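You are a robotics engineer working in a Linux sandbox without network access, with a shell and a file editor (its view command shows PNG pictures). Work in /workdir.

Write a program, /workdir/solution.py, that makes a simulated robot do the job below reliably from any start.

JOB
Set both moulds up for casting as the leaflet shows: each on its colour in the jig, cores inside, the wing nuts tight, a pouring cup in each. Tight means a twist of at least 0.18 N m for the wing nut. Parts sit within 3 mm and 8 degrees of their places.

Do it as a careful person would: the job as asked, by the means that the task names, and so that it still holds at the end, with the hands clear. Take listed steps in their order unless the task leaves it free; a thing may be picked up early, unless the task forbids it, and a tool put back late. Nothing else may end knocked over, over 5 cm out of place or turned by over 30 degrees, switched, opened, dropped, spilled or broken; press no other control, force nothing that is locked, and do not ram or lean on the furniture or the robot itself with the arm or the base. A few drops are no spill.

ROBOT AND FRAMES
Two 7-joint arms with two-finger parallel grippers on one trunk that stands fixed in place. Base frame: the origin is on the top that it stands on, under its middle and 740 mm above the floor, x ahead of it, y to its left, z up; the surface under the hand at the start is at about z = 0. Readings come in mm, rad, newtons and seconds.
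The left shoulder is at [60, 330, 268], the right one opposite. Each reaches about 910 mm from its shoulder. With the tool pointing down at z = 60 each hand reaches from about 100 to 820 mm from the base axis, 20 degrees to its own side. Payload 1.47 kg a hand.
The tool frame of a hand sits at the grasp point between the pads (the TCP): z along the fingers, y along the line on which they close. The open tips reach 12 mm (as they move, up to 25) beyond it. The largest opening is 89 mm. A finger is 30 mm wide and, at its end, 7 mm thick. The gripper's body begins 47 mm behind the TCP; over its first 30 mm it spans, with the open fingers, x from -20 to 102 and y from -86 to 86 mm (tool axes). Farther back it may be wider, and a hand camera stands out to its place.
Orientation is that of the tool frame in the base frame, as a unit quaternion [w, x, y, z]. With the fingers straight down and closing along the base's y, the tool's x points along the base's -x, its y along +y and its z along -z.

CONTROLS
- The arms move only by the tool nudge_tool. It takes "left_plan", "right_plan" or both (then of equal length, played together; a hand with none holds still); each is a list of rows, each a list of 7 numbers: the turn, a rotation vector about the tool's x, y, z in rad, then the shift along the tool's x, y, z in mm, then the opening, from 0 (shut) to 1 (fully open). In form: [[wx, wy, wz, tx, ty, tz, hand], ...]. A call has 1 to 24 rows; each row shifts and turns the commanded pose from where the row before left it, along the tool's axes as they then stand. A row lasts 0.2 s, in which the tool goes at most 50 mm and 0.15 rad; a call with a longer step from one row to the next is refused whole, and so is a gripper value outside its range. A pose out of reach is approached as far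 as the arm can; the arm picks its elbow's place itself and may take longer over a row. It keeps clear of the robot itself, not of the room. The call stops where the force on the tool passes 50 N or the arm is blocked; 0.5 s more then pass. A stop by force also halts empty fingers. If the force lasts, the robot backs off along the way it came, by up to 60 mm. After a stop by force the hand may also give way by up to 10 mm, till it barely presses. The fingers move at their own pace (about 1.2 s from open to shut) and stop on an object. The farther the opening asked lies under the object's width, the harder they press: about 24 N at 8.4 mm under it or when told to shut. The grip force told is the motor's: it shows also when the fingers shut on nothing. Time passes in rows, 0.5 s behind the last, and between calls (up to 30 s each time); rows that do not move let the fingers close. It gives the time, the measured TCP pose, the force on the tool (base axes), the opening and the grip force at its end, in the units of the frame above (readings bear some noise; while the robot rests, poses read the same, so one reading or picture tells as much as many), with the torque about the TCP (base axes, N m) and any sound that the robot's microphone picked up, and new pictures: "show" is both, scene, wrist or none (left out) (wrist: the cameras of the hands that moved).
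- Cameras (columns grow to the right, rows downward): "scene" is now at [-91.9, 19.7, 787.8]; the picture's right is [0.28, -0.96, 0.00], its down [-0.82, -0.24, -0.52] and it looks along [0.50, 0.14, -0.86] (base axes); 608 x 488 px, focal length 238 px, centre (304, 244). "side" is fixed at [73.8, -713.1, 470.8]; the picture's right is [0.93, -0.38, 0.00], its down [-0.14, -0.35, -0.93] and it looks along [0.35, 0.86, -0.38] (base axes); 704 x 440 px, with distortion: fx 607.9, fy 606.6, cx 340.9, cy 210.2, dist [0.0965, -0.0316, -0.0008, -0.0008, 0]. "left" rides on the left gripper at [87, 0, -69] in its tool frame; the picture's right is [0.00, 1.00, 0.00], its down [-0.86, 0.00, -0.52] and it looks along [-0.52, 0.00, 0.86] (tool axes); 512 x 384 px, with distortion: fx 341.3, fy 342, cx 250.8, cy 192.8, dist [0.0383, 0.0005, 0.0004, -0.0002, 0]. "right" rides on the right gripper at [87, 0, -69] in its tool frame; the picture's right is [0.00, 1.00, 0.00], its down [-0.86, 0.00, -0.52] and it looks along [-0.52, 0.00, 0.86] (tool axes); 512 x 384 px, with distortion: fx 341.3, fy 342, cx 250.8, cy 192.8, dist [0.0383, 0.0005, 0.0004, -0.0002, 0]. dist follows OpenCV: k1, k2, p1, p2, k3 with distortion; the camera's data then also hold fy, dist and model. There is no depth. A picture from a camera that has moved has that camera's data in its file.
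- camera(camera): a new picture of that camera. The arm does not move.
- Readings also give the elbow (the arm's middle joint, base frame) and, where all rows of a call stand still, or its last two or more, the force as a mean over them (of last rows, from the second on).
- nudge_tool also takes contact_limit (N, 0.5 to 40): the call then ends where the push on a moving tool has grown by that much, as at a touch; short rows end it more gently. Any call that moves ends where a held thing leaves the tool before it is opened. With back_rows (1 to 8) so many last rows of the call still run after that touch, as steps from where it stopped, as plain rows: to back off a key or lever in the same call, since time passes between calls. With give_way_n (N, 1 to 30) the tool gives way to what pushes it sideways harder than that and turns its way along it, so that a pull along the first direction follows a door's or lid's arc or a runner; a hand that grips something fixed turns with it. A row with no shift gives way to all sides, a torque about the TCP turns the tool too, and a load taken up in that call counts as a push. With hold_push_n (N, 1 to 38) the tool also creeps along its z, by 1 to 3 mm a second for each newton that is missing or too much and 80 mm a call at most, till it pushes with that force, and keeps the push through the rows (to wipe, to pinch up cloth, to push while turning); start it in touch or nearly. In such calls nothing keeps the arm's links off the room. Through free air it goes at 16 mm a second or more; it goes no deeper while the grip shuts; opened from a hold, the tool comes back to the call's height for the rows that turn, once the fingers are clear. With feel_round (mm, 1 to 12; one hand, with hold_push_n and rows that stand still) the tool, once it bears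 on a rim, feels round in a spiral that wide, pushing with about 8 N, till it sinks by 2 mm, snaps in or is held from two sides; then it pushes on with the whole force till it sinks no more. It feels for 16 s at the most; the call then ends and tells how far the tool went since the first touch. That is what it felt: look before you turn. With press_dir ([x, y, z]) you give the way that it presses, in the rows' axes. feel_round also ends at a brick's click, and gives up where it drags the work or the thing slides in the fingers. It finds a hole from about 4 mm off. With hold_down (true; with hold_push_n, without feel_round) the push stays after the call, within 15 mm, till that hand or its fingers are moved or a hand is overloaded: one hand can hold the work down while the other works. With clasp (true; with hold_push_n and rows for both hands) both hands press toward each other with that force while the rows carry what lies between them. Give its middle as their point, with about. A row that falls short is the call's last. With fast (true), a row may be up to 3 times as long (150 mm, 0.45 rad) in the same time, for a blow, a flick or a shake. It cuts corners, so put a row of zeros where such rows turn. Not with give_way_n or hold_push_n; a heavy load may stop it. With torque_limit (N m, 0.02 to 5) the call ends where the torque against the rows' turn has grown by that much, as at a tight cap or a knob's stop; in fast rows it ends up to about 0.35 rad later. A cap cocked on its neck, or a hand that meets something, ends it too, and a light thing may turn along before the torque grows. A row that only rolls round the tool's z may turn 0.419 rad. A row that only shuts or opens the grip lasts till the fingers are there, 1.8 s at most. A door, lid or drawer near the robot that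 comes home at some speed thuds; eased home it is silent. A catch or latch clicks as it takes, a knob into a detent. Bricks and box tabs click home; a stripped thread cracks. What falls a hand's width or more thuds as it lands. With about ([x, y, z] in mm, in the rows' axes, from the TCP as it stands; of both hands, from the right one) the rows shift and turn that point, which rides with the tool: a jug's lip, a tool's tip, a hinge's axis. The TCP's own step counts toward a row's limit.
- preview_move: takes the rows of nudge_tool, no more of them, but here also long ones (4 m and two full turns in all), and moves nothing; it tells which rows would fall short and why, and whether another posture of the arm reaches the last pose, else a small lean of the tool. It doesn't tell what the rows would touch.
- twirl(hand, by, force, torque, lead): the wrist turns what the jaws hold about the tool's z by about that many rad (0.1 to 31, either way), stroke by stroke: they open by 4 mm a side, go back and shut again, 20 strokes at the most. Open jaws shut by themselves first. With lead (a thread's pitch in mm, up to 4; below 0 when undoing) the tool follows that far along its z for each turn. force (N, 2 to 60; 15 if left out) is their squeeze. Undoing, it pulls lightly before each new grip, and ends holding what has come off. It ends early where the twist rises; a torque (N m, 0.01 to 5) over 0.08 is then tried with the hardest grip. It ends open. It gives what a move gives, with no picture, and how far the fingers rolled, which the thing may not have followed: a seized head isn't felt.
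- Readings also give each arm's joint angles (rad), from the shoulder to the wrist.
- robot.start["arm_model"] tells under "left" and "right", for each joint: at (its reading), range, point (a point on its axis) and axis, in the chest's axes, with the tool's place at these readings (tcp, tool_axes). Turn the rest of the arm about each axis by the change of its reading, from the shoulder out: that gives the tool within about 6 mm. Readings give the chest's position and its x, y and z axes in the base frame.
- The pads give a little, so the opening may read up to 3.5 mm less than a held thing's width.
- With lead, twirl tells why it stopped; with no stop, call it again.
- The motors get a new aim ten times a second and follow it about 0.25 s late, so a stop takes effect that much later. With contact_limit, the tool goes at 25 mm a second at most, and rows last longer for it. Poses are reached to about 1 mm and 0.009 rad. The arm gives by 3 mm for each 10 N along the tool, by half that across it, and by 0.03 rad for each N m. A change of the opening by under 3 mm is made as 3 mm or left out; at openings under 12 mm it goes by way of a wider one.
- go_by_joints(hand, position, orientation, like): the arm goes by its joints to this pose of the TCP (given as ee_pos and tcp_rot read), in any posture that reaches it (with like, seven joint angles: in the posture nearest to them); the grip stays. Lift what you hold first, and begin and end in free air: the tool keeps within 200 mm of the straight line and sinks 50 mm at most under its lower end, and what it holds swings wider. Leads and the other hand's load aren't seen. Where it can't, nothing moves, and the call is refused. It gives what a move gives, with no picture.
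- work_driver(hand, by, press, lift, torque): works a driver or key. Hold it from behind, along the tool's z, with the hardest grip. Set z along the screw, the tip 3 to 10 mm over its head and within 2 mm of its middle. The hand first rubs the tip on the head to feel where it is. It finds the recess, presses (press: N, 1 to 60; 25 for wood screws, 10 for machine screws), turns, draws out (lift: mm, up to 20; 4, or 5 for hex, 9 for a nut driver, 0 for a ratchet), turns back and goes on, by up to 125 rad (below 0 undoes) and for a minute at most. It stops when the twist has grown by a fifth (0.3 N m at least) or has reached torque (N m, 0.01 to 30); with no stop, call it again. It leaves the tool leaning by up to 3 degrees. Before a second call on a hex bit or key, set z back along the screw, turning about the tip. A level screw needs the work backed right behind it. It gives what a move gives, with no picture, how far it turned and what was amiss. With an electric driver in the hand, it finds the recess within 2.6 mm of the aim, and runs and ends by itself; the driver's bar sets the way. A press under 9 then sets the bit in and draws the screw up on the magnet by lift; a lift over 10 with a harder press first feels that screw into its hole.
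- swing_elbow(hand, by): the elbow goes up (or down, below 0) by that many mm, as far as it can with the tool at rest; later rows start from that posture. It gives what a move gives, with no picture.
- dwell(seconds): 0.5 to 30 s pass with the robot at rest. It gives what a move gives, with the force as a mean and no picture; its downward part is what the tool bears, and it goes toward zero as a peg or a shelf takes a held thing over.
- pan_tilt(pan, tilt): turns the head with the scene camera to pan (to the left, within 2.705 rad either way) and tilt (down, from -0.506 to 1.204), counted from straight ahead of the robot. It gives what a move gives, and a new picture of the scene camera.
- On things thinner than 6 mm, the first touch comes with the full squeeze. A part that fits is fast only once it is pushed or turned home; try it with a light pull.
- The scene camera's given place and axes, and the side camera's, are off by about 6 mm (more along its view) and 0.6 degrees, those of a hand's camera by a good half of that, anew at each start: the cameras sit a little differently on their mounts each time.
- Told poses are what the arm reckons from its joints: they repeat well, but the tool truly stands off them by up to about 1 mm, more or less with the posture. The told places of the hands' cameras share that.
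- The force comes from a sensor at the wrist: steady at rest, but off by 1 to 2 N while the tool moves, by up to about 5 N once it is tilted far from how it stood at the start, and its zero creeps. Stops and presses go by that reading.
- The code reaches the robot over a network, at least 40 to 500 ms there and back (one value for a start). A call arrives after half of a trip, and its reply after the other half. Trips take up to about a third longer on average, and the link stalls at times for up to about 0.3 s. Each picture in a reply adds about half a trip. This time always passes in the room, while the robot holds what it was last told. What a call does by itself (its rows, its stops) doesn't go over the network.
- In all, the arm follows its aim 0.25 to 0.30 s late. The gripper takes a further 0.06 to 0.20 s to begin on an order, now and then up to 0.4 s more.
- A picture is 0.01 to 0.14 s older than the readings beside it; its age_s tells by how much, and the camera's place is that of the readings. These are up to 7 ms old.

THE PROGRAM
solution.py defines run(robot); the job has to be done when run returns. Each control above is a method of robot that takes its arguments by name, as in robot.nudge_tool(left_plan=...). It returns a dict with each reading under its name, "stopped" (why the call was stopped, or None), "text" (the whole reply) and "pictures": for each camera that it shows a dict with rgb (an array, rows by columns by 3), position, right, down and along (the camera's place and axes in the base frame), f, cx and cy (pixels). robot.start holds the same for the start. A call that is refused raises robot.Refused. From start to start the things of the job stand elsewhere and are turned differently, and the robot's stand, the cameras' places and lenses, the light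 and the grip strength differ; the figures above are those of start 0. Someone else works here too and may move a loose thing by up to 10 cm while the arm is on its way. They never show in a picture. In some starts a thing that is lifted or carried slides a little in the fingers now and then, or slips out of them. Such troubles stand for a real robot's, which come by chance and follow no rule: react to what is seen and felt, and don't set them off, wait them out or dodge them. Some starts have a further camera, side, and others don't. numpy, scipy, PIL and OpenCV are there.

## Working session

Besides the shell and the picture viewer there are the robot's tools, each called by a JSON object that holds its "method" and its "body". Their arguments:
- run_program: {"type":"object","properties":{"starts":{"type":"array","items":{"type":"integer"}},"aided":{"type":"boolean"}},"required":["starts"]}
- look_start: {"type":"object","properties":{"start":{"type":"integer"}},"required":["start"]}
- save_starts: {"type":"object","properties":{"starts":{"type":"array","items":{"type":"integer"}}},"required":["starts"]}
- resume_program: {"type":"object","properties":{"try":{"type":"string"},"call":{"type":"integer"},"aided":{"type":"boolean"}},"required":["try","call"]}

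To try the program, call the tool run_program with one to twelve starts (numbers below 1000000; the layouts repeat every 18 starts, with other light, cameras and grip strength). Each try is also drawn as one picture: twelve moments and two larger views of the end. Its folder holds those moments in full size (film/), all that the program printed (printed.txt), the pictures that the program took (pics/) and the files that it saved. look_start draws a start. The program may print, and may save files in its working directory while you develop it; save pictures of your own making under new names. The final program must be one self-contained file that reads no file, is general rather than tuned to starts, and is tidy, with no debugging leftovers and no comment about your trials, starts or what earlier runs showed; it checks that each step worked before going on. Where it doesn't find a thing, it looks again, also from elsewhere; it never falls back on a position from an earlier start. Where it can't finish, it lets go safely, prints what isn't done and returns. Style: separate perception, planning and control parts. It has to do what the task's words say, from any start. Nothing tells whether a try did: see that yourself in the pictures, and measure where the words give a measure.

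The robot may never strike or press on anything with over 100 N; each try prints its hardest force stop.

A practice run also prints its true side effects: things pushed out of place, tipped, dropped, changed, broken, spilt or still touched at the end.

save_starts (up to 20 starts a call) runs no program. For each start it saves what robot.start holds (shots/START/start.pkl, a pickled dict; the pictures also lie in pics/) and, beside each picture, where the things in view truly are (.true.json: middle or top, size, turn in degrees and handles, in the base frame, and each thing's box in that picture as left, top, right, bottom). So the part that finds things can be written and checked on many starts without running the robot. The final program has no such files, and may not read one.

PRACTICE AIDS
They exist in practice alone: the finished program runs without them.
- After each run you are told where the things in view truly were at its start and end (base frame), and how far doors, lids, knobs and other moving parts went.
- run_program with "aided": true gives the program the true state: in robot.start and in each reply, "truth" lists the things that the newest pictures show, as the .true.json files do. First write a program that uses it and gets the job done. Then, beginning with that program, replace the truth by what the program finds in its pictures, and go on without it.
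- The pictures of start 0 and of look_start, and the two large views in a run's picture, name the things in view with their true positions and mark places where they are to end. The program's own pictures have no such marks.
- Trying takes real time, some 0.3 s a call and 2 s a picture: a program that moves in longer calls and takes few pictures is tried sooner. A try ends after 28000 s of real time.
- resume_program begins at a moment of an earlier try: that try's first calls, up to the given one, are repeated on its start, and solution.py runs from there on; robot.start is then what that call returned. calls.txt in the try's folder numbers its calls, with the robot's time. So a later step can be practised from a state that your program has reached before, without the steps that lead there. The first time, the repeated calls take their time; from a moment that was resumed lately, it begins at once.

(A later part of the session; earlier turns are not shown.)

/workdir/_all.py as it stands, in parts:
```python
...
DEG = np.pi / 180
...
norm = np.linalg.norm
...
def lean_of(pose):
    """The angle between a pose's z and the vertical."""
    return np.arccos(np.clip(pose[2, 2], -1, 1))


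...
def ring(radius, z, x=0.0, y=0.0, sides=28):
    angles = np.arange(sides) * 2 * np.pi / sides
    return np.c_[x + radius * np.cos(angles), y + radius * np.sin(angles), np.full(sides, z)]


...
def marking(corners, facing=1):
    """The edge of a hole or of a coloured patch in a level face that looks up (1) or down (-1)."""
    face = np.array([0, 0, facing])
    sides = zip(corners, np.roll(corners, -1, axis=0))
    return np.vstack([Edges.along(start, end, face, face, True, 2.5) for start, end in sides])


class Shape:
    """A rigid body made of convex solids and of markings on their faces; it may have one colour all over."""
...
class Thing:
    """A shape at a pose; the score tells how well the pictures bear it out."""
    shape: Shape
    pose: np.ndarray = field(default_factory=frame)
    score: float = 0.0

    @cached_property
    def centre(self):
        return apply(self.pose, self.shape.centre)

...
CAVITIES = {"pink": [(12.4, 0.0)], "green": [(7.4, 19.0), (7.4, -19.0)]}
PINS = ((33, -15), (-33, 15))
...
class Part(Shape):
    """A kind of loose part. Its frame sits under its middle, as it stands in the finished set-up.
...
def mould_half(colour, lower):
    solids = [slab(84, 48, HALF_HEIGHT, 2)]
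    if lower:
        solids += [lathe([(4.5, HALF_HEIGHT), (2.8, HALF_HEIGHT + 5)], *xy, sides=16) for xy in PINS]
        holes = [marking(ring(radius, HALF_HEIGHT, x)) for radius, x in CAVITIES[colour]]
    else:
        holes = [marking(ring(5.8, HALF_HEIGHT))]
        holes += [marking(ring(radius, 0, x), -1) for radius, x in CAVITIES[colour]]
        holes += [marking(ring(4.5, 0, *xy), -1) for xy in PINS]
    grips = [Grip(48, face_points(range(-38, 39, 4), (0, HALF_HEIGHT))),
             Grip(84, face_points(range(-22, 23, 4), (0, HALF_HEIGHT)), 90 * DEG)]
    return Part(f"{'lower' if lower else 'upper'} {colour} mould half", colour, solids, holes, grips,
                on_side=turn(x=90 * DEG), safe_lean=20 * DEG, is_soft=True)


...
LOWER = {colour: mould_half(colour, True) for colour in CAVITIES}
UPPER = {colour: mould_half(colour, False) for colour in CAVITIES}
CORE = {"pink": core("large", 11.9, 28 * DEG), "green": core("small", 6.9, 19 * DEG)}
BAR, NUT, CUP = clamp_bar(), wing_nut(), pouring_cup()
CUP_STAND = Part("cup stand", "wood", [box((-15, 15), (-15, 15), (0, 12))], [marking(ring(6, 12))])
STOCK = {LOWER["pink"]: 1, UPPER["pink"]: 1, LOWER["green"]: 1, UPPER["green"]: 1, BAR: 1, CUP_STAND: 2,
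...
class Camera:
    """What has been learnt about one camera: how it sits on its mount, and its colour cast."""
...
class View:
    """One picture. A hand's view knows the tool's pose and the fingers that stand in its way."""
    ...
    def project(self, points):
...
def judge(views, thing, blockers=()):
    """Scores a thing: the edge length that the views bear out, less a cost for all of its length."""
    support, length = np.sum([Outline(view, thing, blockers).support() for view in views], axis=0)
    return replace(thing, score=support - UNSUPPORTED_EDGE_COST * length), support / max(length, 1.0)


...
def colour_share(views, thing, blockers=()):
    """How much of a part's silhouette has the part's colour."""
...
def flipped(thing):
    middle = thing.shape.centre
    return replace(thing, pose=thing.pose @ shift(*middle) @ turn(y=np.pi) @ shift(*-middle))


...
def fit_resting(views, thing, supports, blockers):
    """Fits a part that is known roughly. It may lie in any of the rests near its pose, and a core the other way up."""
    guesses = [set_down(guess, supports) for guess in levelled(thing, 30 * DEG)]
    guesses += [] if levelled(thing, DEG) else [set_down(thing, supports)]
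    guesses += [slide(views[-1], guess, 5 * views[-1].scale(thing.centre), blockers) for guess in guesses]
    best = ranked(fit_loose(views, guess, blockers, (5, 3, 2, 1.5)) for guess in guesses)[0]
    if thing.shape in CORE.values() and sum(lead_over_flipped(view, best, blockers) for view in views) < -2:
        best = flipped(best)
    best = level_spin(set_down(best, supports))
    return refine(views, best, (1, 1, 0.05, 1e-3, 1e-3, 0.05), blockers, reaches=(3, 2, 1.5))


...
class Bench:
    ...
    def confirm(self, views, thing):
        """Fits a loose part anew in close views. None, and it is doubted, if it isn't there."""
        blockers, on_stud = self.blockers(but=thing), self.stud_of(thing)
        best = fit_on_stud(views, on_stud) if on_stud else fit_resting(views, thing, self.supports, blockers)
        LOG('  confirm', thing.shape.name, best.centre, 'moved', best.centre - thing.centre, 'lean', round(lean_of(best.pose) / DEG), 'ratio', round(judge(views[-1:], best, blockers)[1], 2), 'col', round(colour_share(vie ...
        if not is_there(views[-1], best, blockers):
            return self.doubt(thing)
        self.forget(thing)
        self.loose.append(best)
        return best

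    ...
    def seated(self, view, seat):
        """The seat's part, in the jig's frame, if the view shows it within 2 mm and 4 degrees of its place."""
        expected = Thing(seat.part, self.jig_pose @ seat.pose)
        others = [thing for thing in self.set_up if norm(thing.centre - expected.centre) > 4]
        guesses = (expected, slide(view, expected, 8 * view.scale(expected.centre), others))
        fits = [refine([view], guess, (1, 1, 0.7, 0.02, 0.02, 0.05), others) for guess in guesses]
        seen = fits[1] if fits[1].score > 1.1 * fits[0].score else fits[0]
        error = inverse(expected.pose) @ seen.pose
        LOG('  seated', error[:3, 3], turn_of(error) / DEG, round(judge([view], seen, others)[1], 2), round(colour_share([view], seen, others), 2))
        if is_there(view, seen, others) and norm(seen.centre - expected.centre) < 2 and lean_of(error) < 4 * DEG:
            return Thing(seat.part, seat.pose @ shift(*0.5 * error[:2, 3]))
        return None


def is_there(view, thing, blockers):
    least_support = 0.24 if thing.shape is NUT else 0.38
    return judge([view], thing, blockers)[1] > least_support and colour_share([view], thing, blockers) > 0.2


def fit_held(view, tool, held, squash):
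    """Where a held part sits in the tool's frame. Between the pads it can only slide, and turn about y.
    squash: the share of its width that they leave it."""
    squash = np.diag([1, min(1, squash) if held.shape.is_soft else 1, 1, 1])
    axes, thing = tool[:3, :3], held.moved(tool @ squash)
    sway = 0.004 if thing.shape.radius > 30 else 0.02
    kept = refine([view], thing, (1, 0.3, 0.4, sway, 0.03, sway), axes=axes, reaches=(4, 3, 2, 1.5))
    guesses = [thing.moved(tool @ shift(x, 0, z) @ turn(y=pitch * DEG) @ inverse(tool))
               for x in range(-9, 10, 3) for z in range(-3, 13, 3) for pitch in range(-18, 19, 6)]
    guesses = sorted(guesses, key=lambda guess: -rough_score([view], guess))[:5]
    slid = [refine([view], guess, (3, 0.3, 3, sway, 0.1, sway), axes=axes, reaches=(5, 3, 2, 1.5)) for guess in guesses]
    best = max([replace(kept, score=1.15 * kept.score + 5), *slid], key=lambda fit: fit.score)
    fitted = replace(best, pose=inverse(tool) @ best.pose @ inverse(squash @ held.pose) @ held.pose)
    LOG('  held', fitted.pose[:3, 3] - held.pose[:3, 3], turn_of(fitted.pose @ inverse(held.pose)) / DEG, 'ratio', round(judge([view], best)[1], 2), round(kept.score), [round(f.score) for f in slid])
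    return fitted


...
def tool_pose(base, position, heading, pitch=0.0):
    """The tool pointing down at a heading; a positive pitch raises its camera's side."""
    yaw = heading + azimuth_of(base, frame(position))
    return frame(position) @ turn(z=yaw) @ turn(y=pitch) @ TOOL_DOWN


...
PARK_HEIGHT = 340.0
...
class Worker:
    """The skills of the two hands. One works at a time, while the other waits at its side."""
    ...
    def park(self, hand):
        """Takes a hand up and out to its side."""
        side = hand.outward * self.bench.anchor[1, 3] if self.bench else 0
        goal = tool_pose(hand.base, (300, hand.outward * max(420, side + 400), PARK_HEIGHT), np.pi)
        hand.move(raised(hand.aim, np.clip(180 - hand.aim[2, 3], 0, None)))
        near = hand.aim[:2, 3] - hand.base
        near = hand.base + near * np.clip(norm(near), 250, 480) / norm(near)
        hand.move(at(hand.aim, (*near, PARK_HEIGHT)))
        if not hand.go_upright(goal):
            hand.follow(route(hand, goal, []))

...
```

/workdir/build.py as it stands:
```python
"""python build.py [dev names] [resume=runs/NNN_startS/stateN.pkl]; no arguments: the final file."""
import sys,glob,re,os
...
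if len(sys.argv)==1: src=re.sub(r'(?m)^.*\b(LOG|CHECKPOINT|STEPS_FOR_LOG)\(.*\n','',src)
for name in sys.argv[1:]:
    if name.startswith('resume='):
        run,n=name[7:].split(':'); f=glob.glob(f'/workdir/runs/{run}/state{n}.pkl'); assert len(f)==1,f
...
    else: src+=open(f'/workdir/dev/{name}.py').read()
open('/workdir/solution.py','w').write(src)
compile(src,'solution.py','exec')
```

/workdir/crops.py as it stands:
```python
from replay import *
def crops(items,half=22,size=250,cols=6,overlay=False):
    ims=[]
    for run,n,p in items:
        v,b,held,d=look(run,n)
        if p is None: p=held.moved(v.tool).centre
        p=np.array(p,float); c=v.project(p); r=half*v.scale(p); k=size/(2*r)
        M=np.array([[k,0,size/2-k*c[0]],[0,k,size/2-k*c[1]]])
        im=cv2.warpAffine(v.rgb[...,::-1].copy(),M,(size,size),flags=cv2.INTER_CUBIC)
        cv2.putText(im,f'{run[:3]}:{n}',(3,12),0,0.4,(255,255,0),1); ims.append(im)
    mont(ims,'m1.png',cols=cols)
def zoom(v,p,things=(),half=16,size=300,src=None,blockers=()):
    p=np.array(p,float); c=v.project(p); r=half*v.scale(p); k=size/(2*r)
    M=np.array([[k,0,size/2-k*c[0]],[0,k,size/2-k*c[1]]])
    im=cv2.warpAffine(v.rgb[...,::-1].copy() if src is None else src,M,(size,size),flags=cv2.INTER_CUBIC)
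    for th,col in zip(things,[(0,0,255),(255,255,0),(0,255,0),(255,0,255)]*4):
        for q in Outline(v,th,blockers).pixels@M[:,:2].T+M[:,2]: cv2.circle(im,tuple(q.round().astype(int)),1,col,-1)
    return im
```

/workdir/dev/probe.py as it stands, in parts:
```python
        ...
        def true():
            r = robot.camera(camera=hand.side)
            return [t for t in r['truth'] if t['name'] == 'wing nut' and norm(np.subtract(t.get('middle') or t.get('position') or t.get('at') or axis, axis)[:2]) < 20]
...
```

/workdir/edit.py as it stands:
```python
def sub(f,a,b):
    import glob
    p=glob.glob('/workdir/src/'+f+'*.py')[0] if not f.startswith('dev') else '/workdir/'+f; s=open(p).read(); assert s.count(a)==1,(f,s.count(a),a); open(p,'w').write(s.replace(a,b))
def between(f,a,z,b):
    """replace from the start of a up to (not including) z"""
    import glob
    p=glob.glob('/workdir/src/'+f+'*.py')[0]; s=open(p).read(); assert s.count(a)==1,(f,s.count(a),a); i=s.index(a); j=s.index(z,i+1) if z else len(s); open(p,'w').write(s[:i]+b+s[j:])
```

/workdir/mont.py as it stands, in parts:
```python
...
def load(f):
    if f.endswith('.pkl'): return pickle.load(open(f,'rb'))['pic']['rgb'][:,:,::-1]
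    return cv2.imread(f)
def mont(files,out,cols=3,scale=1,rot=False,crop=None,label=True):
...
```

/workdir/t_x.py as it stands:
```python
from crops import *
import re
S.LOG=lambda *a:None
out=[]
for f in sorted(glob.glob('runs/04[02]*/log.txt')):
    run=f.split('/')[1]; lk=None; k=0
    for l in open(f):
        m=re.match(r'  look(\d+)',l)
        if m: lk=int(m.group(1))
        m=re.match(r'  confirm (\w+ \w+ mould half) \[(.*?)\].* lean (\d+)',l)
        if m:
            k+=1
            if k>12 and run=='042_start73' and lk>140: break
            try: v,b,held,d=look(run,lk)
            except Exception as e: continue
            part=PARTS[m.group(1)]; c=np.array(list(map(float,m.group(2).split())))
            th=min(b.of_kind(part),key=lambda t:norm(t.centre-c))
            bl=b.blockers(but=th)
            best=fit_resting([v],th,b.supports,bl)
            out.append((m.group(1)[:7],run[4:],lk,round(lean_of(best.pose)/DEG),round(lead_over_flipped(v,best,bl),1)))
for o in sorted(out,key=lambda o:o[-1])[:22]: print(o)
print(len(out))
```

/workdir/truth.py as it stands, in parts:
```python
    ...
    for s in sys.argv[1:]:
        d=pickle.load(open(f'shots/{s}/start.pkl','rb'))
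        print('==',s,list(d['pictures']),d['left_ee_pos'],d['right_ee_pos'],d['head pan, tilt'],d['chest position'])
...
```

```bash
cd /workdir; cat > /tmp/e.py <<'E'
from edit import *
sub('20','''        holes += [marking(ring(radius, 0, x), -1) for radius, x in CAVITIES[colour]]
        holes += [marking(ring(4.5, 0, *xy), -1) for xy in PINS]''','''        holes += [marking(ring(radius + 2.5, 0, x), -1) for radius, x in CAVITIES[colour]]
        holes += [marking(ring(4.8, 0, *xy), -1) for xy in PINS]''')
sub('20','''CUP_STAND = Part(''','''ALIKE_WHEN_FLIPPED = (*LOWER.values(), *UPPER.values(), *CORE.values())
CUP_STAND = Part(''')
sub('38','''    middle = thing.shape.centre
''','''    middle = Shape(thing.shape.solids[:1]).centre
''')
sub('38','''It may lie in any of the rests near its pose, and a core the other way up."""''','''It may lie in any of the rests near its pose, or the other way up."""''')
sub('38','''if thing.shape in CORE.values() and sum(''','''if thing.shape in ALIKE_WHEN_FLIPPED and sum(''')
sub('38','''        if is_there(view, seen, others) and norm(seen.centre - expected.centre) < 2 and lean_of(error) < 4 * DEG:
''','''        is_clear = judge([view], seen, others)[1] > 0.55 and colour_share([view], seen, others) > 0.2
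        if is_clear and norm(seen.centre - expected.centre) < 2 and lean_of(error) < 4 * DEG:
''')
sub('38','''        if not is_there(views[-1], best, blockers):
''','''        support = judge(views[-1:], best, blockers)[1]
        if support < (0.24 if thing.shape is NUT else 0.38) or colour_share(views[-1:], best, blockers) < 0.2:
''')
between('38','def is_there(','def fit_held','')
E
PYTHONPATH=. python /tmp/e.py; grep -n is_there src/*; python build.py log >/dev/null; python -W ignore t_x.py | head -9; cat dev/drop.py; grep -n "^@56[0-9]\|^@63[0-9]" runs/042_start73/log.txt
```

```text
('upper p', 'start75', 113, 90, np.float64(5.3))
('upper p', 'start75', 114, 90, np.float64(16.2))
('lower g', 'start70', 34, 0, np.float64(39.3))
('upper p', 'start70', 76, 61, np.float64(40.0))
('upper p', 'start70', 75, 61, np.float64(40.4))
('upper g', 'start73', 103, 65, np.float64(42.6))
('upper g', 'start75', 88, 0, np.float64(42.9))
('lower g', 'start63', 28, 0, np.float64(43.6))
('lower g', 'start75', 44, 0, np.float64(43.7))

_go = Worker.go
_DROPPED = set()
_RNG = []
DROP_CHANCE = 0.5
def _go_drop(self, goal, gently=False):
    hand = self.hand
    if not _RNG: _RNG.append(np.random.default_rng(int(abs(self.bench.anchor[:2, 3].sum()) * 1e4)))
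    rng, seat = _RNG[0], self.transfer and self.transfer.seat
    if not (hand.held and seat and gently) or seat in _DROPPED:
        return _go(self, goal, gently)
    _DROPPED.add(seat)
    if rng.random() > DROP_CHANCE:
        return _go(self, goal, gently)
    poses = route(hand, goal, self.bench.obstacles())
    poses = subdivide([hand.aim, *poses], 25)
    far = [flat_distance(p[:3, 3], goal[:3, 3]) for p in poses]
    want = rng.choice([0, 0, 30, 50, 70, 100, 140])
    k = max(1, next(i for i, d in enumerate(far) if d <= want + 1e-3))
    if want == 0:
        hand.follow(poses); hand.move(goal, 8, contact_limit=8); rest = [hand.aim] * 2
    else:
        hand.follow(poses[:k]); rest = poses[k:]
    LOG('DROP', hand.held.shape.name, want, hand.pose[:3, 3])
    hand.opening = hand.gap + 8
    hand.follow(rest)
    hand.move(raised(hand.aim, 25))
    hand.set_gap(0)
    self.check_hold()
Worker.go = _go_drop
293:@566 t=1058 SEAT upper pink mould half
345:@637 t=1207 SEAT upper pink mould half
```

```bash
cd /workdir; python build.py log short resume=042_start73:566 resume=042_start77:659
```

```text
(no output)
```

{"method": "resume_program", "body": {"try": "042_start73", "call": 566}}

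```text
start 73: the program ran to its end; ended at 2131 s after 723 calls; force stops 0; side effects: none; picture: runs/043_start73/film.png
truly, at the start (base frame, mm): lower green mould half middle [154.0, 183.0, 22.0], turned -1.0 degrees; upper green mould half middle [216.0, 307.0, 19.0], turned 86.0 degrees; small brass core middle [347.0, 253.0, 19.0], turned -172.0 degrees; small brass core middle [472.0, 38.0, 7.0], turned 93.0 degrees; lower pink mould half middle [235.0, -205.0, 22.0], turned -90.0 degrees; upper pink mould half middle [227.0, -287.0, 19.0], turned 61.0 degrees; large brass core middle [420.0, -361.0, 19.0], turned -147.0 degrees; clamp bar middle [395.0, -30.0, 14.0], turned -90.0 degrees; pouring cup middle [278.0, 391.0, 12.0], turned 167.0 degrees; pouring cup middle [329.0, -265.0, 30.0], turned -36.0 degrees; wing nut middle [144.0, 266.0, 20.0], turned 68.0 degrees; wing nut middle [203.0, -448.0, 7.0], turned -35.0 degrees; casting leaflet middle [580.0, -30.0, 133.0], turned -90.0 degrees; casting jig middle [270.0, -30.0, 44.0], turned -90.0 degrees; black project board middle [295.0, -30.0, 11.0], turned -90.0 degrees
truly, at the end (base frame, mm): lower green mould half middle [270.0, 6.0, 36.0], turned -90.0 degrees; upper green mould half middle [270.0, 6.0, 53.0], turned 90.0 degrees; small brass core middle [289.0, 6.0, 45.0], turned -138.0 degrees; small brass core middle [251.0, 6.0, 45.0], turned 0.0 degrees; lower pink mould half middle [270.0, -66.0, 36.0], turned -90.0 degrees; upper pink mould half middle [270.0, -66.0, 53.0], turned -90.0 degrees; large brass core middle [270.0, -66.0, 45.0], turned -115.0 degrees; clamp bar middle [270.0, -30.0, 68.0], turned -90.0 degrees; pouring cup middle [270.0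, -66.0, 78.0], turned -26.0 degrees; pouring cup middle [270.0, 6.0, 78.0], turned 36.0 degrees; wing nut middle [270.0, -120.0, 84.0], turned 59.0 degrees; wing nut middle [271.0, 60.0, 84.0], turned 5.0 degrees; blue t-shirt middle [447.0, 523.0, 44.0], its own corners (two of the hem, then the upper outer ends) [[439.0, 617.0, 3.0], [466.0, 513.0, 2.0], [319.0, 604.0, 12.0], [507.0, 592.0, 1.0]], the middle of its top edge [416.0, 413.0, 5.0], 12% lying open
Setback: the upper pink mould half has to be taken in another way.
Setback: the wing nut slipped out of the fingers.
Setback: the wing nut isn't where it was.
Setback: the wing nut isn't where it was.
```

```bash
cd /workdir; grep -v "look\|twist\|stroke\|no reach" runs/043_start73/log.txt | cut -c1-170 | head -90
```

```text
@566 t=1058 SEAT upper pink mould half
  jig [-0.05 -0.47 -0.18] 0.63
  seated [ 5.67 -2.21 -3.67] [-0.88  1.68  0.19] 0.31 0.77
  jig [-0.33 -0.34 -0.78] 0.72
  seated [ 0.78  7.94 -0.82] [10.72  1.12 -0.43] 0.6 0.75
  jig [-0.21 -0.52 -0.35] 0.62
  seated [ 8.5  -2.27 -0.42] [ 1.63 -9.63 -1.17] 0.52 0.81
  jig [-0.08 -0.08 -0.1 ] 0.6
  seated [0.98 9.02 0.09] [10.25  0.05 -0.17] 0.56 0.76
  found [('upper pin', 291, -199, 19, 180, 562)]
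  jig [-0.33 -0.44 -0.9 ] 0.72
  jig [-0.32 -0.48 -1.06] 0.73
  seated [ 0.11 -0.05  0.12] [-0.19  0.43 -0.25] 0.66 0.86
  seated [ 0.3   0.69 -0.14] [ 0.61 -0.22 -0.13] 0.99 0.73
  seated [-0.12 -0.22  0.48] [-1.69  0.7  -0.27] 0.73 0.99
  confirm upper pink mould half [ 291.37 -198.27   19.28] moved [ 0.1   0.64 -0.  ] lean 180 ratio 0.79 col 0.98 292
  push right [ 336.61 -172.08   36.26] [-30.29 -17.53  -0.  ] 180
  pushed [-29.78 -17.78   0.24] [0.5 0.2 0. ] None
@611 t=1148 SEAT upper pink mould half
  found [('upper pin', 268, -209, 19, 180, 711)]
  confirm upper pink mould half [ 268.45 -209.45   19.08] moved [ 0.21 -0.15 -0.2 ] lean 180 ratio 0.79 col 0.99 650
  confirm upper pink mould half [ 268.58 -209.46   19.16] moved [ 0.13 -0.01  0.08] lean 180 ratio 0.74 col 0.97 1269
  pick right [ 266.12 -209.84   34.86] pitch 140 w 84 open 88.8 88.8 head 159 180 cost 17.5 0.8 2.1
  gripped 80.8 err [-0.08 -0.15 -0.96] [-2.3  0.9  3.1]
  held [-0.08  0.06  0.23] [ 0.22  0.05 -0.02] ratio 0.77 593 [593, 593, 537, 594, 567]
  put down [174.51 190.32  33.13] 90 True
@643 t=1227 SEAT upper pink mould half
  confirm upper pink mould half [173.41 190.    33.14] moved [-1.1  -0.32  0.11] lean 90 ratio 0.82 col 0.98 414
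SETBACK the upper pink mould half has to be taken in another way
@787 t=1277 SEAT upper pink mould half
  jig [-0.39 -0.15 -1.14] 0.73
  jig [-0.39 -0.14 -1.11] 0.72
  seated [ 0.19 -0.05  0.23] [-0.08  0.38 -0.19] 0.64 0.87
  seated [ 0.45  0.6  -0.17] [ 0.65 -0.43 -0.01] 0.98 0.75
  seated [-0.15 -0.2   0.33] [-1.47  0.75 -0.27] 0.71 0.99
  confirm upper pink mould half [174.33 190.64  33.3 ] moved [0.92 0.65 0.15] lean 90 ratio 0.77 col 0.99 315
  confirm upper pink mould half [174.24 190.69  33.39] moved [-0.08  0.05  0.09] lean 90 ratio 0.7 col 0.98 661
  pick left [174.3  190.71  51.31] pitch 90 w 84 open 88.8 88.8 head 309 180 cost 10.0 2.1 0.5
  gripped 80.8 err [-0.03  0.02 -0.62] [-2.8  0.8  2.8]
  held [-0.03 -0.03  0.07] [-0.3   0.23 -0.1 ] ratio 0.68 369 [369, 343, 369, 370, 369]
  put down [215.39 210.51  33.65] 90 True
@843 t=1335 SEAT upper pink mould half
  confirm upper pink mould half [215.71 210.07  33.01] moved [ 0.32 -0.43 -0.06] lean 90 ratio 0.8 col 0.99 422
  confirm upper pink mould half [215.79 209.83  33.3 ] moved [ 0.08 -0.25  0.28] lean 90 ratio 0.85 col 0.97 873
  pick left [221.1  205.73  41.27] pitch 50 w 84 open 88.8 88.8 head 180 146 cost 6.0 0.5 1.9
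  gripped 80.8 err [-0.05 -0.57 -0.66] [-1.6 -0.2  0.1]
  held [-0.44 -0.12 -0.02] [-0.09 -1.27  0.05] ratio 0.74 217 [217, 216, 217, 133, 217]
  put down [375.77 170.47  23.43] 10 True
@872 t=1372 SEAT upper pink mould half
  confirm upper pink mould half [374.73 172.08  19.07] moved [-0.15  0.08  0.07] lean 0 ratio 0.74 col 1.0 314
  confirm upper pink mould half [374.73 171.98  19.21] moved [ 0.   -0.1   0.13] lean 0 ratio 0.75 col 0.99 710
  pick left [374.74 172.    40.09] pitch 0 w 48 open 66 57.0 head 237 242 cost 0.0 0.3 0.6
  gripped 46.0 err [-0.15 -0.07 -0.92] [-2.4  0.8  2.5]
  held [ 0.05 -0.29 -0.44] [ 0.34  0.11 -0.11] ratio 0.67 312 [312, 312, 312, 3, 312]
  jig [-0.15  0.19  0.05] 0.55
  insert off [ 0.46 -0.38] height -0.61 [-1.9  1.4  3.5] False
  jig [-0.13 -0.26  0.02] 0.6
  seated [ 0.38 -0.33 -0.1 ] [0.06 0.03 0.15] 0.75 1.0
@896 t=1405 SEAT review
  jig [-0.05 -0.32  0.04] 0.6
  seated [-0.18 -0.01  0.01] [-0.   -0.08 -0.33] 0.72 0.95
  seated [ 0.27 -0.28 -0.09] [0.03 0.   0.11] 0.74 1.0
@898 t=1406 SEAT clamp bar
  confirm clamp bar [395.7  -29.83  13.99] moved [ 1.04 -0.04 -0.01] lean 0 ratio 0.72 col 0.98 455
  confirm clamp bar [395.58 -29.83  13.95] moved [-0.12  0.   -0.05] lean 0 ratio 0.72 col 0.98 894
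  pick left [395.59 -29.85  33.61] pitch 0 w 46 open 64 55.0 head 137 150 cost 0.6 0.4 1.0
  gripped 46.0 err [-0.17  0.42 -0.42] [-1.8  0.9 -0.1]
  held [-0.04 -0.08 -0.09] [ 0.07 -0.1   0.01] ratio 0.71 421 [421, 421, 421, 255, 228]
  jig [-0.07 -0.39 -0.23] 0.55
  insert off [ 0.17 -0.22] height 0.02 [-2.5  2.3  4.1] False
  jig [-0.25 -0.76  0.34] 0.53
  seated [-0.19 -0.29 -0.4 ] [-0.07  0.03  0.15] 0.72 0.97
@922 t=1440 SEAT review
  jig [-0.14 -0.76 -0.02] 0.56
  seated [-0.2  -0.19 -0.13] [-0.1   0.03  0.03] 0.73 0.97
@924 t=1442 SEAT wing nut
  confirm wing nut [ 203.31 -446.77    7.57] moved [ 0.49 -0.27 -0.01] lean 97 ratio 0.6 col 0.8 88
  confirm wing nut [ 203.33 -446.79    7.56] moved [ 0.02 -0.02 -0.01] lean 97 ratio 0.52 col 0.88 177
  pick right [ 190.38 -463.79   26.36] pitch -40 w 38 open 50 47.0 head 278 239 cost 8.0 4.4 1.0
  gripped 38.0 err [ 0.26  0.32 -0.4 ] [-0.4 -0.7 -1.3]
  held [-0.06  0.19  0.47] [0.86 2.   0.17] ratio 0.6 114 [116, 115, 116, 116, 116]
SETBACK the wing nut slipped out of the fingers
@950 t=1491 SEAT wing nut
  found [('wing nut', 394, -156, 19, 0, 134), ('wing nut', 350, -330, 17, 90, 17), ('wing nut', 238, -34, 79, 53, 14), ('wing nut', 362, -335, 17, 97, 10), ('wing nut', 3
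  jig [-0.04 -0.59 -1.13] 0.69
  jig [-0.09 -0.65 -1.39] 0.68
  seated [-0.18  0.1  -0.2 ] [2.52 0.45 0.15] 0.79 0.95
  confirm wing nut [ 394.02 -156.08   19.5 ] moved [ 0.17  0.18 -0.  ] lean 0 ratio 0.61 col 0.98 95
  confirm wing nut [ 393.94 -156.13   19.49] moved [-0.08 -0.05 -0.  ] lean 0 ratio 0.58 col 0.94 197
  pick right [ 393.95 -156.13   36.24] pitch 0 w 17.4 open 35.4 26.4 head 243 178 cost 0.0 0.7 0.3
```

{"method": "resume_program", "body": {"try": "042_start77", "call": 659}}

```text
start 77: the program ran to its end; ended at 2005 s after 383 calls; force stops 0; side effects: none; picture: runs/044_start77/film.png
truly, at the start (base frame, mm): lower green mould half middle [206.0, 267.0, 22.0], turned 81.0 degrees; upper green mould half middle [217.0, 407.0, 19.0], turned 45.0 degrees; small brass core middle [457.0, 263.0, 19.0], turned 37.0 degrees; small brass core middle [410.0, 197.0, 19.0], turned 161.0 degrees; lower pink mould half middle [243.0, -117.0, 22.0], turned 116.0 degrees; upper pink mould half middle [260.0, -241.0, 19.0], turned 155.0 degrees; large brass core middle [489.0, -138.0, 19.0], turned -13.0 degrees; clamp bar middle [445.0, 70.0, 14.0], turned -90.0 degrees; pouring cup middle [464.0, 449.0, 30.0], turned 130.0 degrees; pouring cup middle [373.0, -194.0, 30.0], turned 14.0 degrees; wing nut middle [285.0, 415.0, 20.0], turned -90.0 degrees; wing nut middle [410.0, -295.0, 20.0], turned 60.0 degrees; casting jig middle [320.0, 70.0, 44.0], turned -90.0 degrees; black project board middle [345.0, 70.0, 11.0], turned -90.0 degrees; casting leaflet middle [621.0, -24.0, 133.0], turned -91.0 degrees
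truly, at the end (base frame, mm): lower green mould half middle [320.0, 106.0, 36.0], turned 90.0 degrees; upper green mould half middle [320.0, 106.0, 53.0], turned 89.0 degrees; small brass core middle [339.0, 106.0, 45.0], turned 16.0 degrees; small brass core middle [301.0, 106.0, 45.0], turned -147.0 degrees; lower pink mould half middle [319.0, 34.0, 36.0], turned 90.0 degrees; upper pink mould half middle [319.0, 34.0, 53.0], turned 90.0 degrees; large brass core middle [320.0, 34.0, 45.0], turned -179.0 degrees; clamp bar middle [320.0, 69.0, 68.0], turned -90.0 degrees; pouring cup middle [319.0, 35.0, 78.0], turned 77.0 degrees; pouring cup middle [319.0, 106.0, 78.0], turned 79.0 degrees; wing nut middle [320.0, 160.0, 84.0], turned 90.0 degrees; wing nut middle [319.0, -20.0, 84.0], turned 175.0 degrees; blue t-shirt middle [497.0, 623.0, 44.0], its own corners (two of the hem, then the upper outer ends) [[489.0, 717.0, 3.0], [515.0, 613.0, 2.0], [369.0, 704.0, 12.0], [557.0, 692.0, 1.0]], the middle of its top edge [465.0, 513.0, 5.0], 12% lying open
Setback: the wing nut slipped out of the fingers.
```

```bash
cd /workdir; rm -f m1.png; cat > t_y.py <<'E'
from crops import *
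fs=['start0/pics/000_scene.png','start0/pics/000_side.png']+sorted(glob.glob('shots/*/pics/*scene.png'))[3:16:3]
ims=[cv2.resize(cv2.imread(f),(608,440)) for f in fs][:6]
mont(ims,'m1.png',cols=3)
E
python -W ignore t_y.py
```

```text
(no output)
```

View /workdir/m1.png

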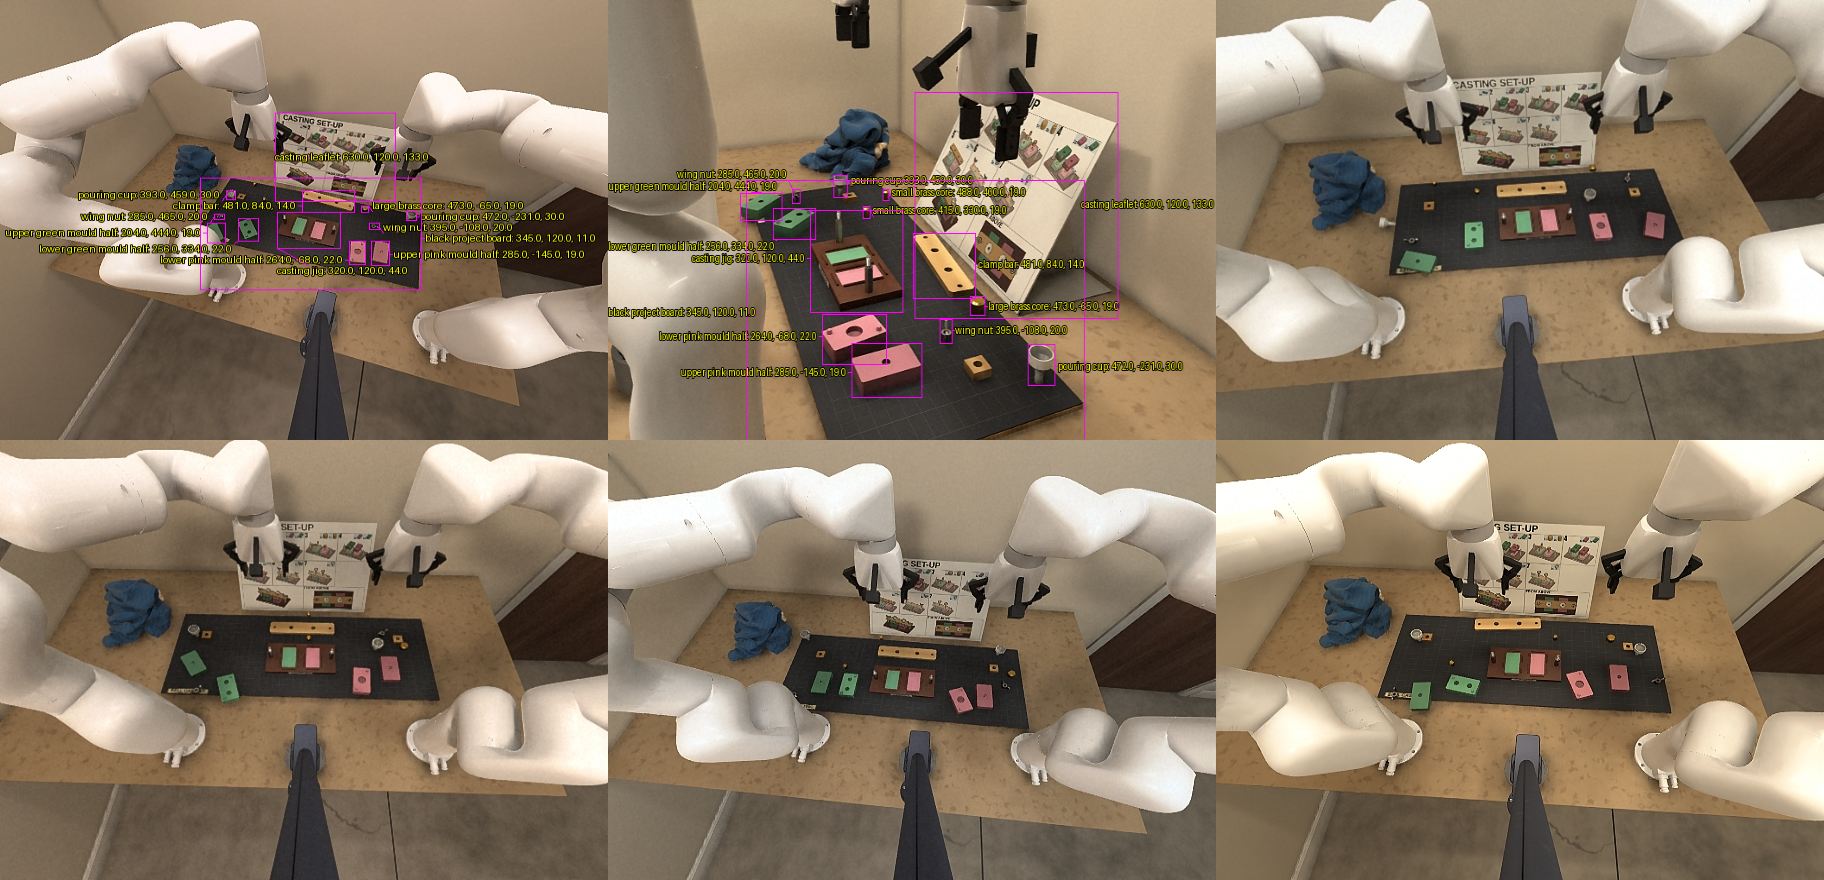

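```bash
cd /workdir; rm -f m1.png; cat > t_y.py <<'E'
from crops import *
import json
ims=[]
for f in sorted(glob.glob('shots/*/start.pkl'))[:18:3]:
    d=pickle.load(open(f,'rb')); v=View(d['pictures']['scene'],Camera())
    tr=json.load(open(glob.glob(f.replace('start.pkl','pics/*scene*.true.json'))[0]))
    tr=tr if isinstance(tr,list) else tr.get('things',tr)
    jig=[t for t in tr if 'jig' in t['name']][0]; c=np.array(jig.get('centre',jig.get('middle')),float)
    im=v.rgb[...,::-1].copy()
    for dy,col in ((600,(0,0,255)),(700,(0,255,0)),(800,(255,0,0))):
        for x in range(100,700,20): cv2.circle(im,tuple(v.project(np.array([x,c[1]+dy,0.])).round().astype(int)),1,col,-1)
    cv2.putText(im,str(c[:2]),(3,474),0,0.5,(255,255,0),1); ims.append(im)
mont(ims,'m1.png',cols=3)
E
python -W ignore t_y.py
```

```text
(no output)
```

View /workdir/m1.png

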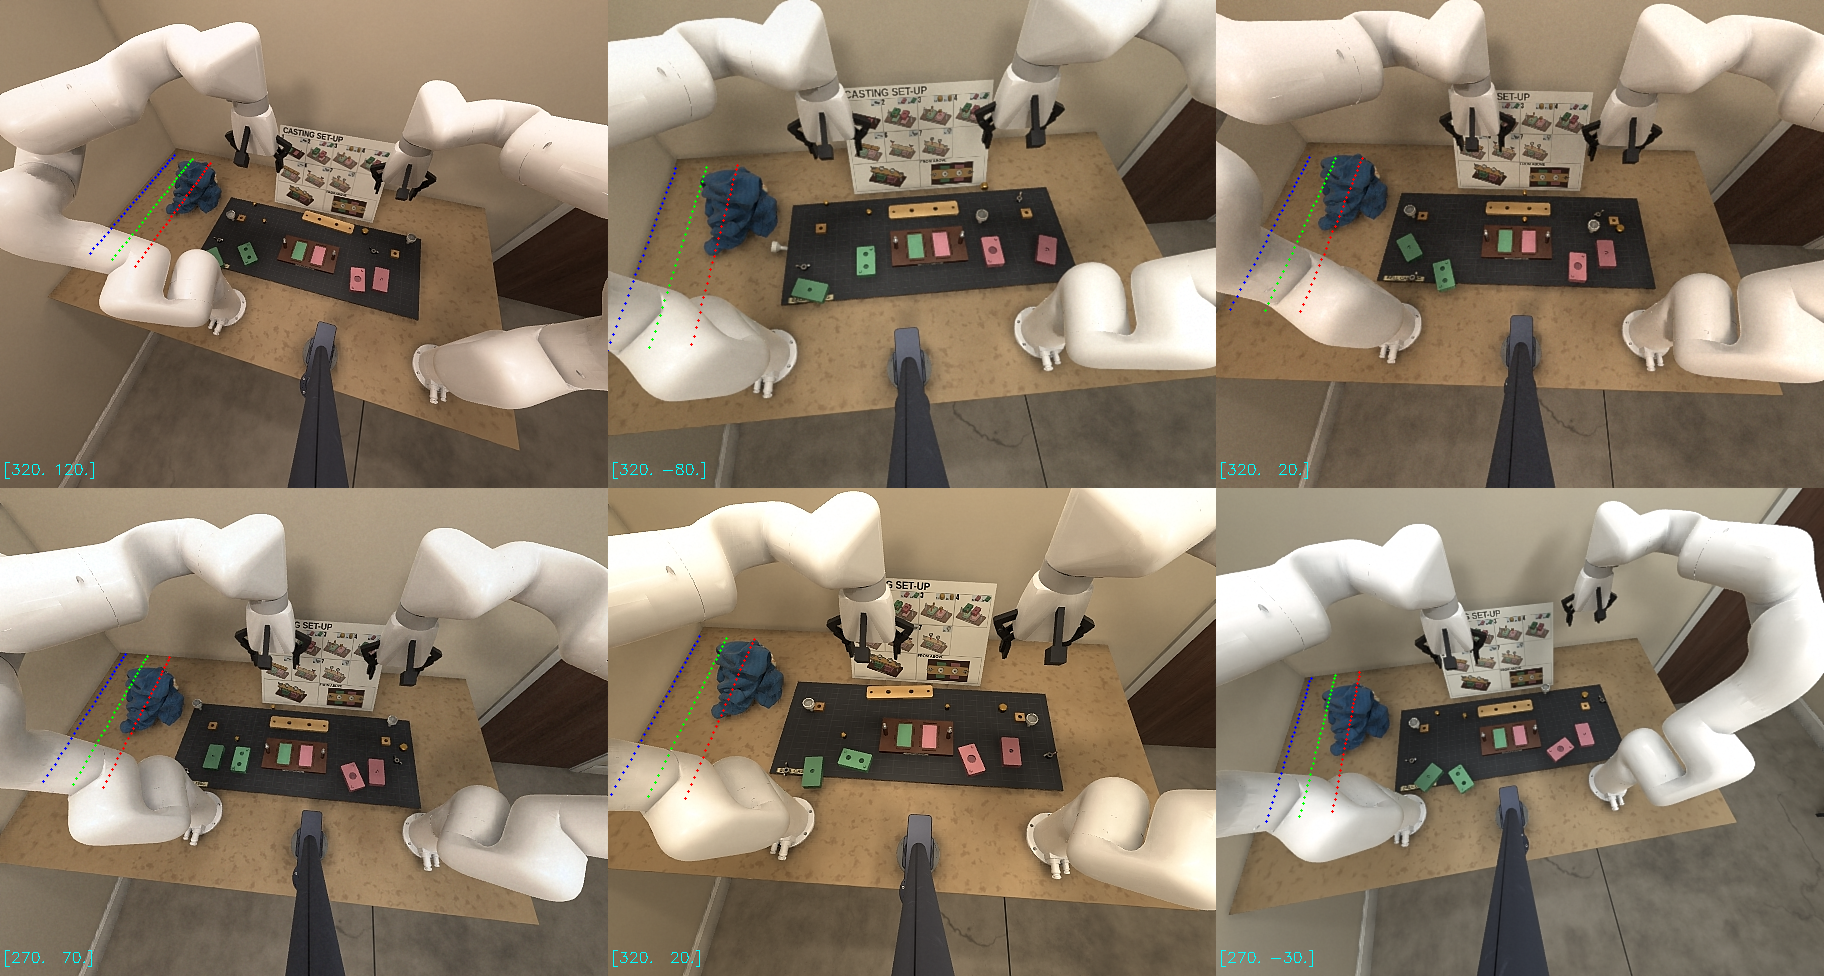

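```bash
cd /workdir; cat > /tmp/e.py <<'E'
from edit import *
sub('55','''        side = hand.outward * self.bench.anchor[1, 3] if self.bench else 0
        goal = tool_pose(hand.base, (300, hand.outward * max(420, side + 400), PARK_HEIGHT), np.pi)
''','''        goal = tool_pose(hand.base, (230, hand.outward * 580, PARK_HEIGHT), np.pi)
''')
E
PYTHONPATH=. python /tmp/e.py; ls dev; cat dev/resume.py 2>/dev/null | head -60; cat build.py
```

```text
base0.py
close.py
drop.py
grip.py
log.py
nut1.py
nut2.py
probe.py
short.py
survey0.py
vis0.py
"""python build.py [dev names] [resume=runs/NNN_startS/stateN.pkl]; no arguments: the final file."""
import sys,glob,re,os
src='\n\n\n'.join(open(f).read().strip('\n') for f in sorted(glob.glob('/workdir/src/[0-9]*.py')))+'\n'
if len(sys.argv)==1: src=re.sub(r'(?m)^.*\b(LOG|CHECKPOINT|STEPS_FOR_LOG)\(.*\n','',src)
for name in sys.argv[1:]:
    if name.startswith('resume='):
        run,n=name[7:].split(':'); f=glob.glob(f'/workdir/runs/{run}/state{n}.pkl'); assert len(f)==1,f
        src+=f'\nRESUME = (RESUME or []) + {f!r}\n'
    else: src+=open(f'/workdir/dev/{name}.py').read()
open('/workdir/solution.py','w').write(src)
compile(src,'solution.py','exec')
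```

```bash
cd /workdir; cat dev/log.py
```

```text
def LOG(*words):
    with open('log.txt', 'a') as file, np.printoptions(precision=2, suppress=True, linewidth=200):
        print(*words, file=file)

_read = Hand.read
def _keep(self, reply):
    self.last = reply
    return _read(self, reply)
Hand.read = _keep

import pickle, atexit
LOOKS = []
_look = Hand.look
def _saved_look(self):
    view = _look(self)
    w = WORKER[0]
    pack = lambda t: (getattr(t.shape, 'name', 'leaflet' if t.shape is LEAFLET else None), t.pose)
    LOOKS.append(1)
    pickle.dump(dict(pic=self.last['pictures'][self.side], side=self.side, mount=self.camera.mount_error, grey=self.camera.grey, gap=self.gap, pose=self.pose,
                     held=self.held and pack(self.held), jig=w.bench.jig_pose, loose=[pack(t) for t in w.bench.loose], placed=[pack(t) for t in w.bench.placed.values()],
                     furniture=[pack(t) for t in w.bench.furniture], truth=self.last.get('truth')), open(f'look{len(LOOKS):03d}.pkl', 'wb'))
    if self.camera.grey is not None: LOG(f'  look{len(LOOKS):03d}')
    return view
Hand.look = _saved_look
WORKER = []
_init = Worker.__init__
def _winit(self, robot):
    WORKER.append(self); _init(self, robot)
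Worker.__init__ = _winit

class Counted:
    def __init__(self, robot): self._robot, self.n = robot, 0
    def __getattr__(self, name):
        attr = getattr(self._robot, name)
        if name in ('start', 'Refused'): return attr
        def call(**args):
            self.n += 1
            return attr(**args)
        return call

PARTS = {p.name: p for p in STOCK}
PARTS.update(leaflet=LEAFLET, foot=ROBOT_FOOT)
def _pack(t):
    name = next((k for k, v in PARTS.items() if v is t.shape), None)
    return t and (name or t.shape.corners, t.pose, t.score)
def _unpack(p):
    return p and Thing(PARTS[p[0]] if isinstance(p[0], str) else Shape([Solid(p[0], 20)]), p[1], p[2])
def _bystanders(things, anchor):
    return [(t.moved(shift(-2, 0, 4.5)) if t.shape is LEAFLET and t.pose[2, 3] < 2 else t).moved(inverse(anchor)) for t in things if t.shape is not ROBOT_FOOT]
def CHECKPOINT(tag):
    w = WORKER[0]; b = w.bench
    hands = [{k: v for k, v in vars(h).items() if k not in ('robot', 'held', 'last', 'camera', 'taken')} | dict(held=h.held and _pack(h.held), cam=vars(h.camera)) for h in w.hands]
    pickle.dump(dict(n=w.robot.n, looks=len(LOOKS), hands=hands, hand=w.hands.index(w.hand), anchor=b.anchor, drift=b.jig_drift, **{k: [_pack(t) for t in getattr(b, k)] for k in ('loose', 'doubted', 'furniture')}, placed={SEATS.index(s): _pack(t) for s, t in b.placed.items()}, last={p.name: x for p, x in b.last_seen.items()}), open(f'state{w.robot.n}.pkl', 'wb'))
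    LOG(f'@{w.robot.n} t={w.hand.last["time"]:.0f}', tag)

SEATS = []
def STEPS_FOR_LOG(steps):
    SEATS[:] = itertools.chain(*steps)
    if RESUME:
        placed = pickle.load(open(RESUME, 'rb'))['placed']
        while len(steps) > 1 and all(SEATS.index(s) in placed for s in steps[0]): steps[:2] = [steps[0] + steps[1]]
RESUME = None
def _winit(self, robot):
    global RESUME
    WORKER.append(self)
    if RESUME:
        off = lambda f: sum(norm(h['pose'][:3, 3] - robot.start[h['side'] + '_ee_pos']) for h in pickle.load(open(f, 'rb'))['hands'])
        RESUME = min(RESUME, key=off)
        robot.start.setdefault('arm_model', {s: {'point': [(60, y, 0)]} for s, y in (('left', 330), ('right', -330))})
    _init(self, Counted(robot))
Worker.__init__ = _winit
_ready = Worker.get_ready
def _get_ready(self):
    if not RESUME: return _ready(self)
    s = pickle.load(open(RESUME, 'rb'))
    self.robot.n = s['n']; LOOKS.extend([1] * s['looks'])
    for h, d in zip(self.hands, s['hands']):
        vars(h.camera).update(d.pop('cam')); vars(h).update(d); h.anchor = d.get('anchor', d.get('jig_pose')); h.held = _unpack(h.held)
    self.hand = self.hands[s['hand']]; self.needs_review = bool(s.get('last'))
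    self.bench = b = Bench(s.get('anchor', s.get('jig')), [h.base for h in self.hands]); b.jig_drift = s.get('drift', frame())
    b.loose = [_unpack(p) for p in s['loose']]; b.bystanders = _bystanders([_unpack(p) for p in s['furniture']], b.anchor)
    for i, p in (s['placed'].items() if isinstance(s['placed'], dict) else enumerate(s['placed'])): b.record(SEATS[i], _unpack(p))
    b.doubted = [_unpack(p) for p in s.get('doubted', [])]; b.last_seen = {PARTS[k]: x for k, x in s.get('last', {}).items()}
Worker.get_ready = _get_ready
```

```bash
cd /workdir; cat > dev/repark.py <<'E'

_gr = Worker.get_ready
def _gr2(self):
    _gr(self)
    for h in self.hands:
        if h is not self.hand: self.park(h)
Worker.get_ready = _gr2
E
python build.py log short repark resume=042_start86:616
```

```text
(no output)
```

{"method": "resume_program", "body": {"try": "042_start86", "call": 616}}

```text
start 86: the program ran to its end; ended at 1595 s after 276 calls; force stops 0; side effects: none; picture: runs/045_start86/film.png
truly, at the start (base frame, mm): lower green mould half middle [203.0, 224.0, 22.0], turned 109.0 degrees; upper green mould half middle [287.0, 340.0, 19.0], turned -55.0 degrees; small brass core middle [400.0, -2.0, 19.0], turned -78.0 degrees; small brass core middle [521.0, 0.0, 7.0], turned 87.0 degrees; lower pink mould half middle [240.0, -158.0, 22.0], turned -94.0 degrees; upper pink mould half middle [285.0, -245.0, 19.0], turned -90.0 degrees; large brass core middle [375.0, -300.0, 19.0], turned -112.0 degrees; clamp bar middle [445.0, 20.0, 14.0], turned -90.0 degrees; pouring cup middle [408.0, 358.0, 30.0], turned -93.0 degrees; pouring cup middle [369.0, -212.0, 30.0], turned -71.0 degrees; wing nut middle [195.0, 315.0,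 20.0], turned -49.0 degrees; wing nut middle [428.0, -238.0, 20.0], turned -59.0 degrees; casting jig middle [320.0, 20.0, 44.0], turned -90.0 degrees; black project board middle [345.0, 20.0, 11.0], turned -90.0 degrees; casting leaflet middle [630.0, 20.0, 133.0], turned -90.0 degrees
truly, at the end (base frame, mm): lower green mould half middle [320.0, 57.0, 36.0], turned 90.0 degrees; upper green mould half middle [320.0, 57.0, 53.0], turned -90.0 degrees; small brass core middle [339.0, 57.0, 45.0], turned 46.0 degrees; small brass core middle [301.0, 56.0, 45.0], turned -138.0 degrees; lower pink mould half middle [320.0, -15.0, 36.0], turned -90.0 degrees; upper pink mould half middle [320.0, -15.0, 53.0], turned -90.0 degrees; large brass core middle [320.0, -15.0, 45.0], turned -142.0 degrees; clamp bar middle [320.0, 21.0, 68.0], turned -90.0 degrees; pouring cup middle [320.0, -15.0, 78.0], turned 169.0 degrees; pouring cup middle [320.0, 56.0, 78.0], turned -4.0 degrees; wing nut middle [320.0, -69.0, 84.0], turned -116.0 degrees; wing nut middle [320.0, 111.0, 84.0], turned 2.0 degrees; blue t-shirt middle [497.0, 573.0, 44.0], its own corners (two of the hem, then the upper outer ends) [[489.0, 667.0, 3.0], [515.0, 563.0, 2.0], [369.0, 654.0, 12.0], [557.0, 642.0, 1.0]], the middle of its top edge [466.0, 463.0, 5.0], 12% lying open
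Setback: the fingers missed the wing nut.
```

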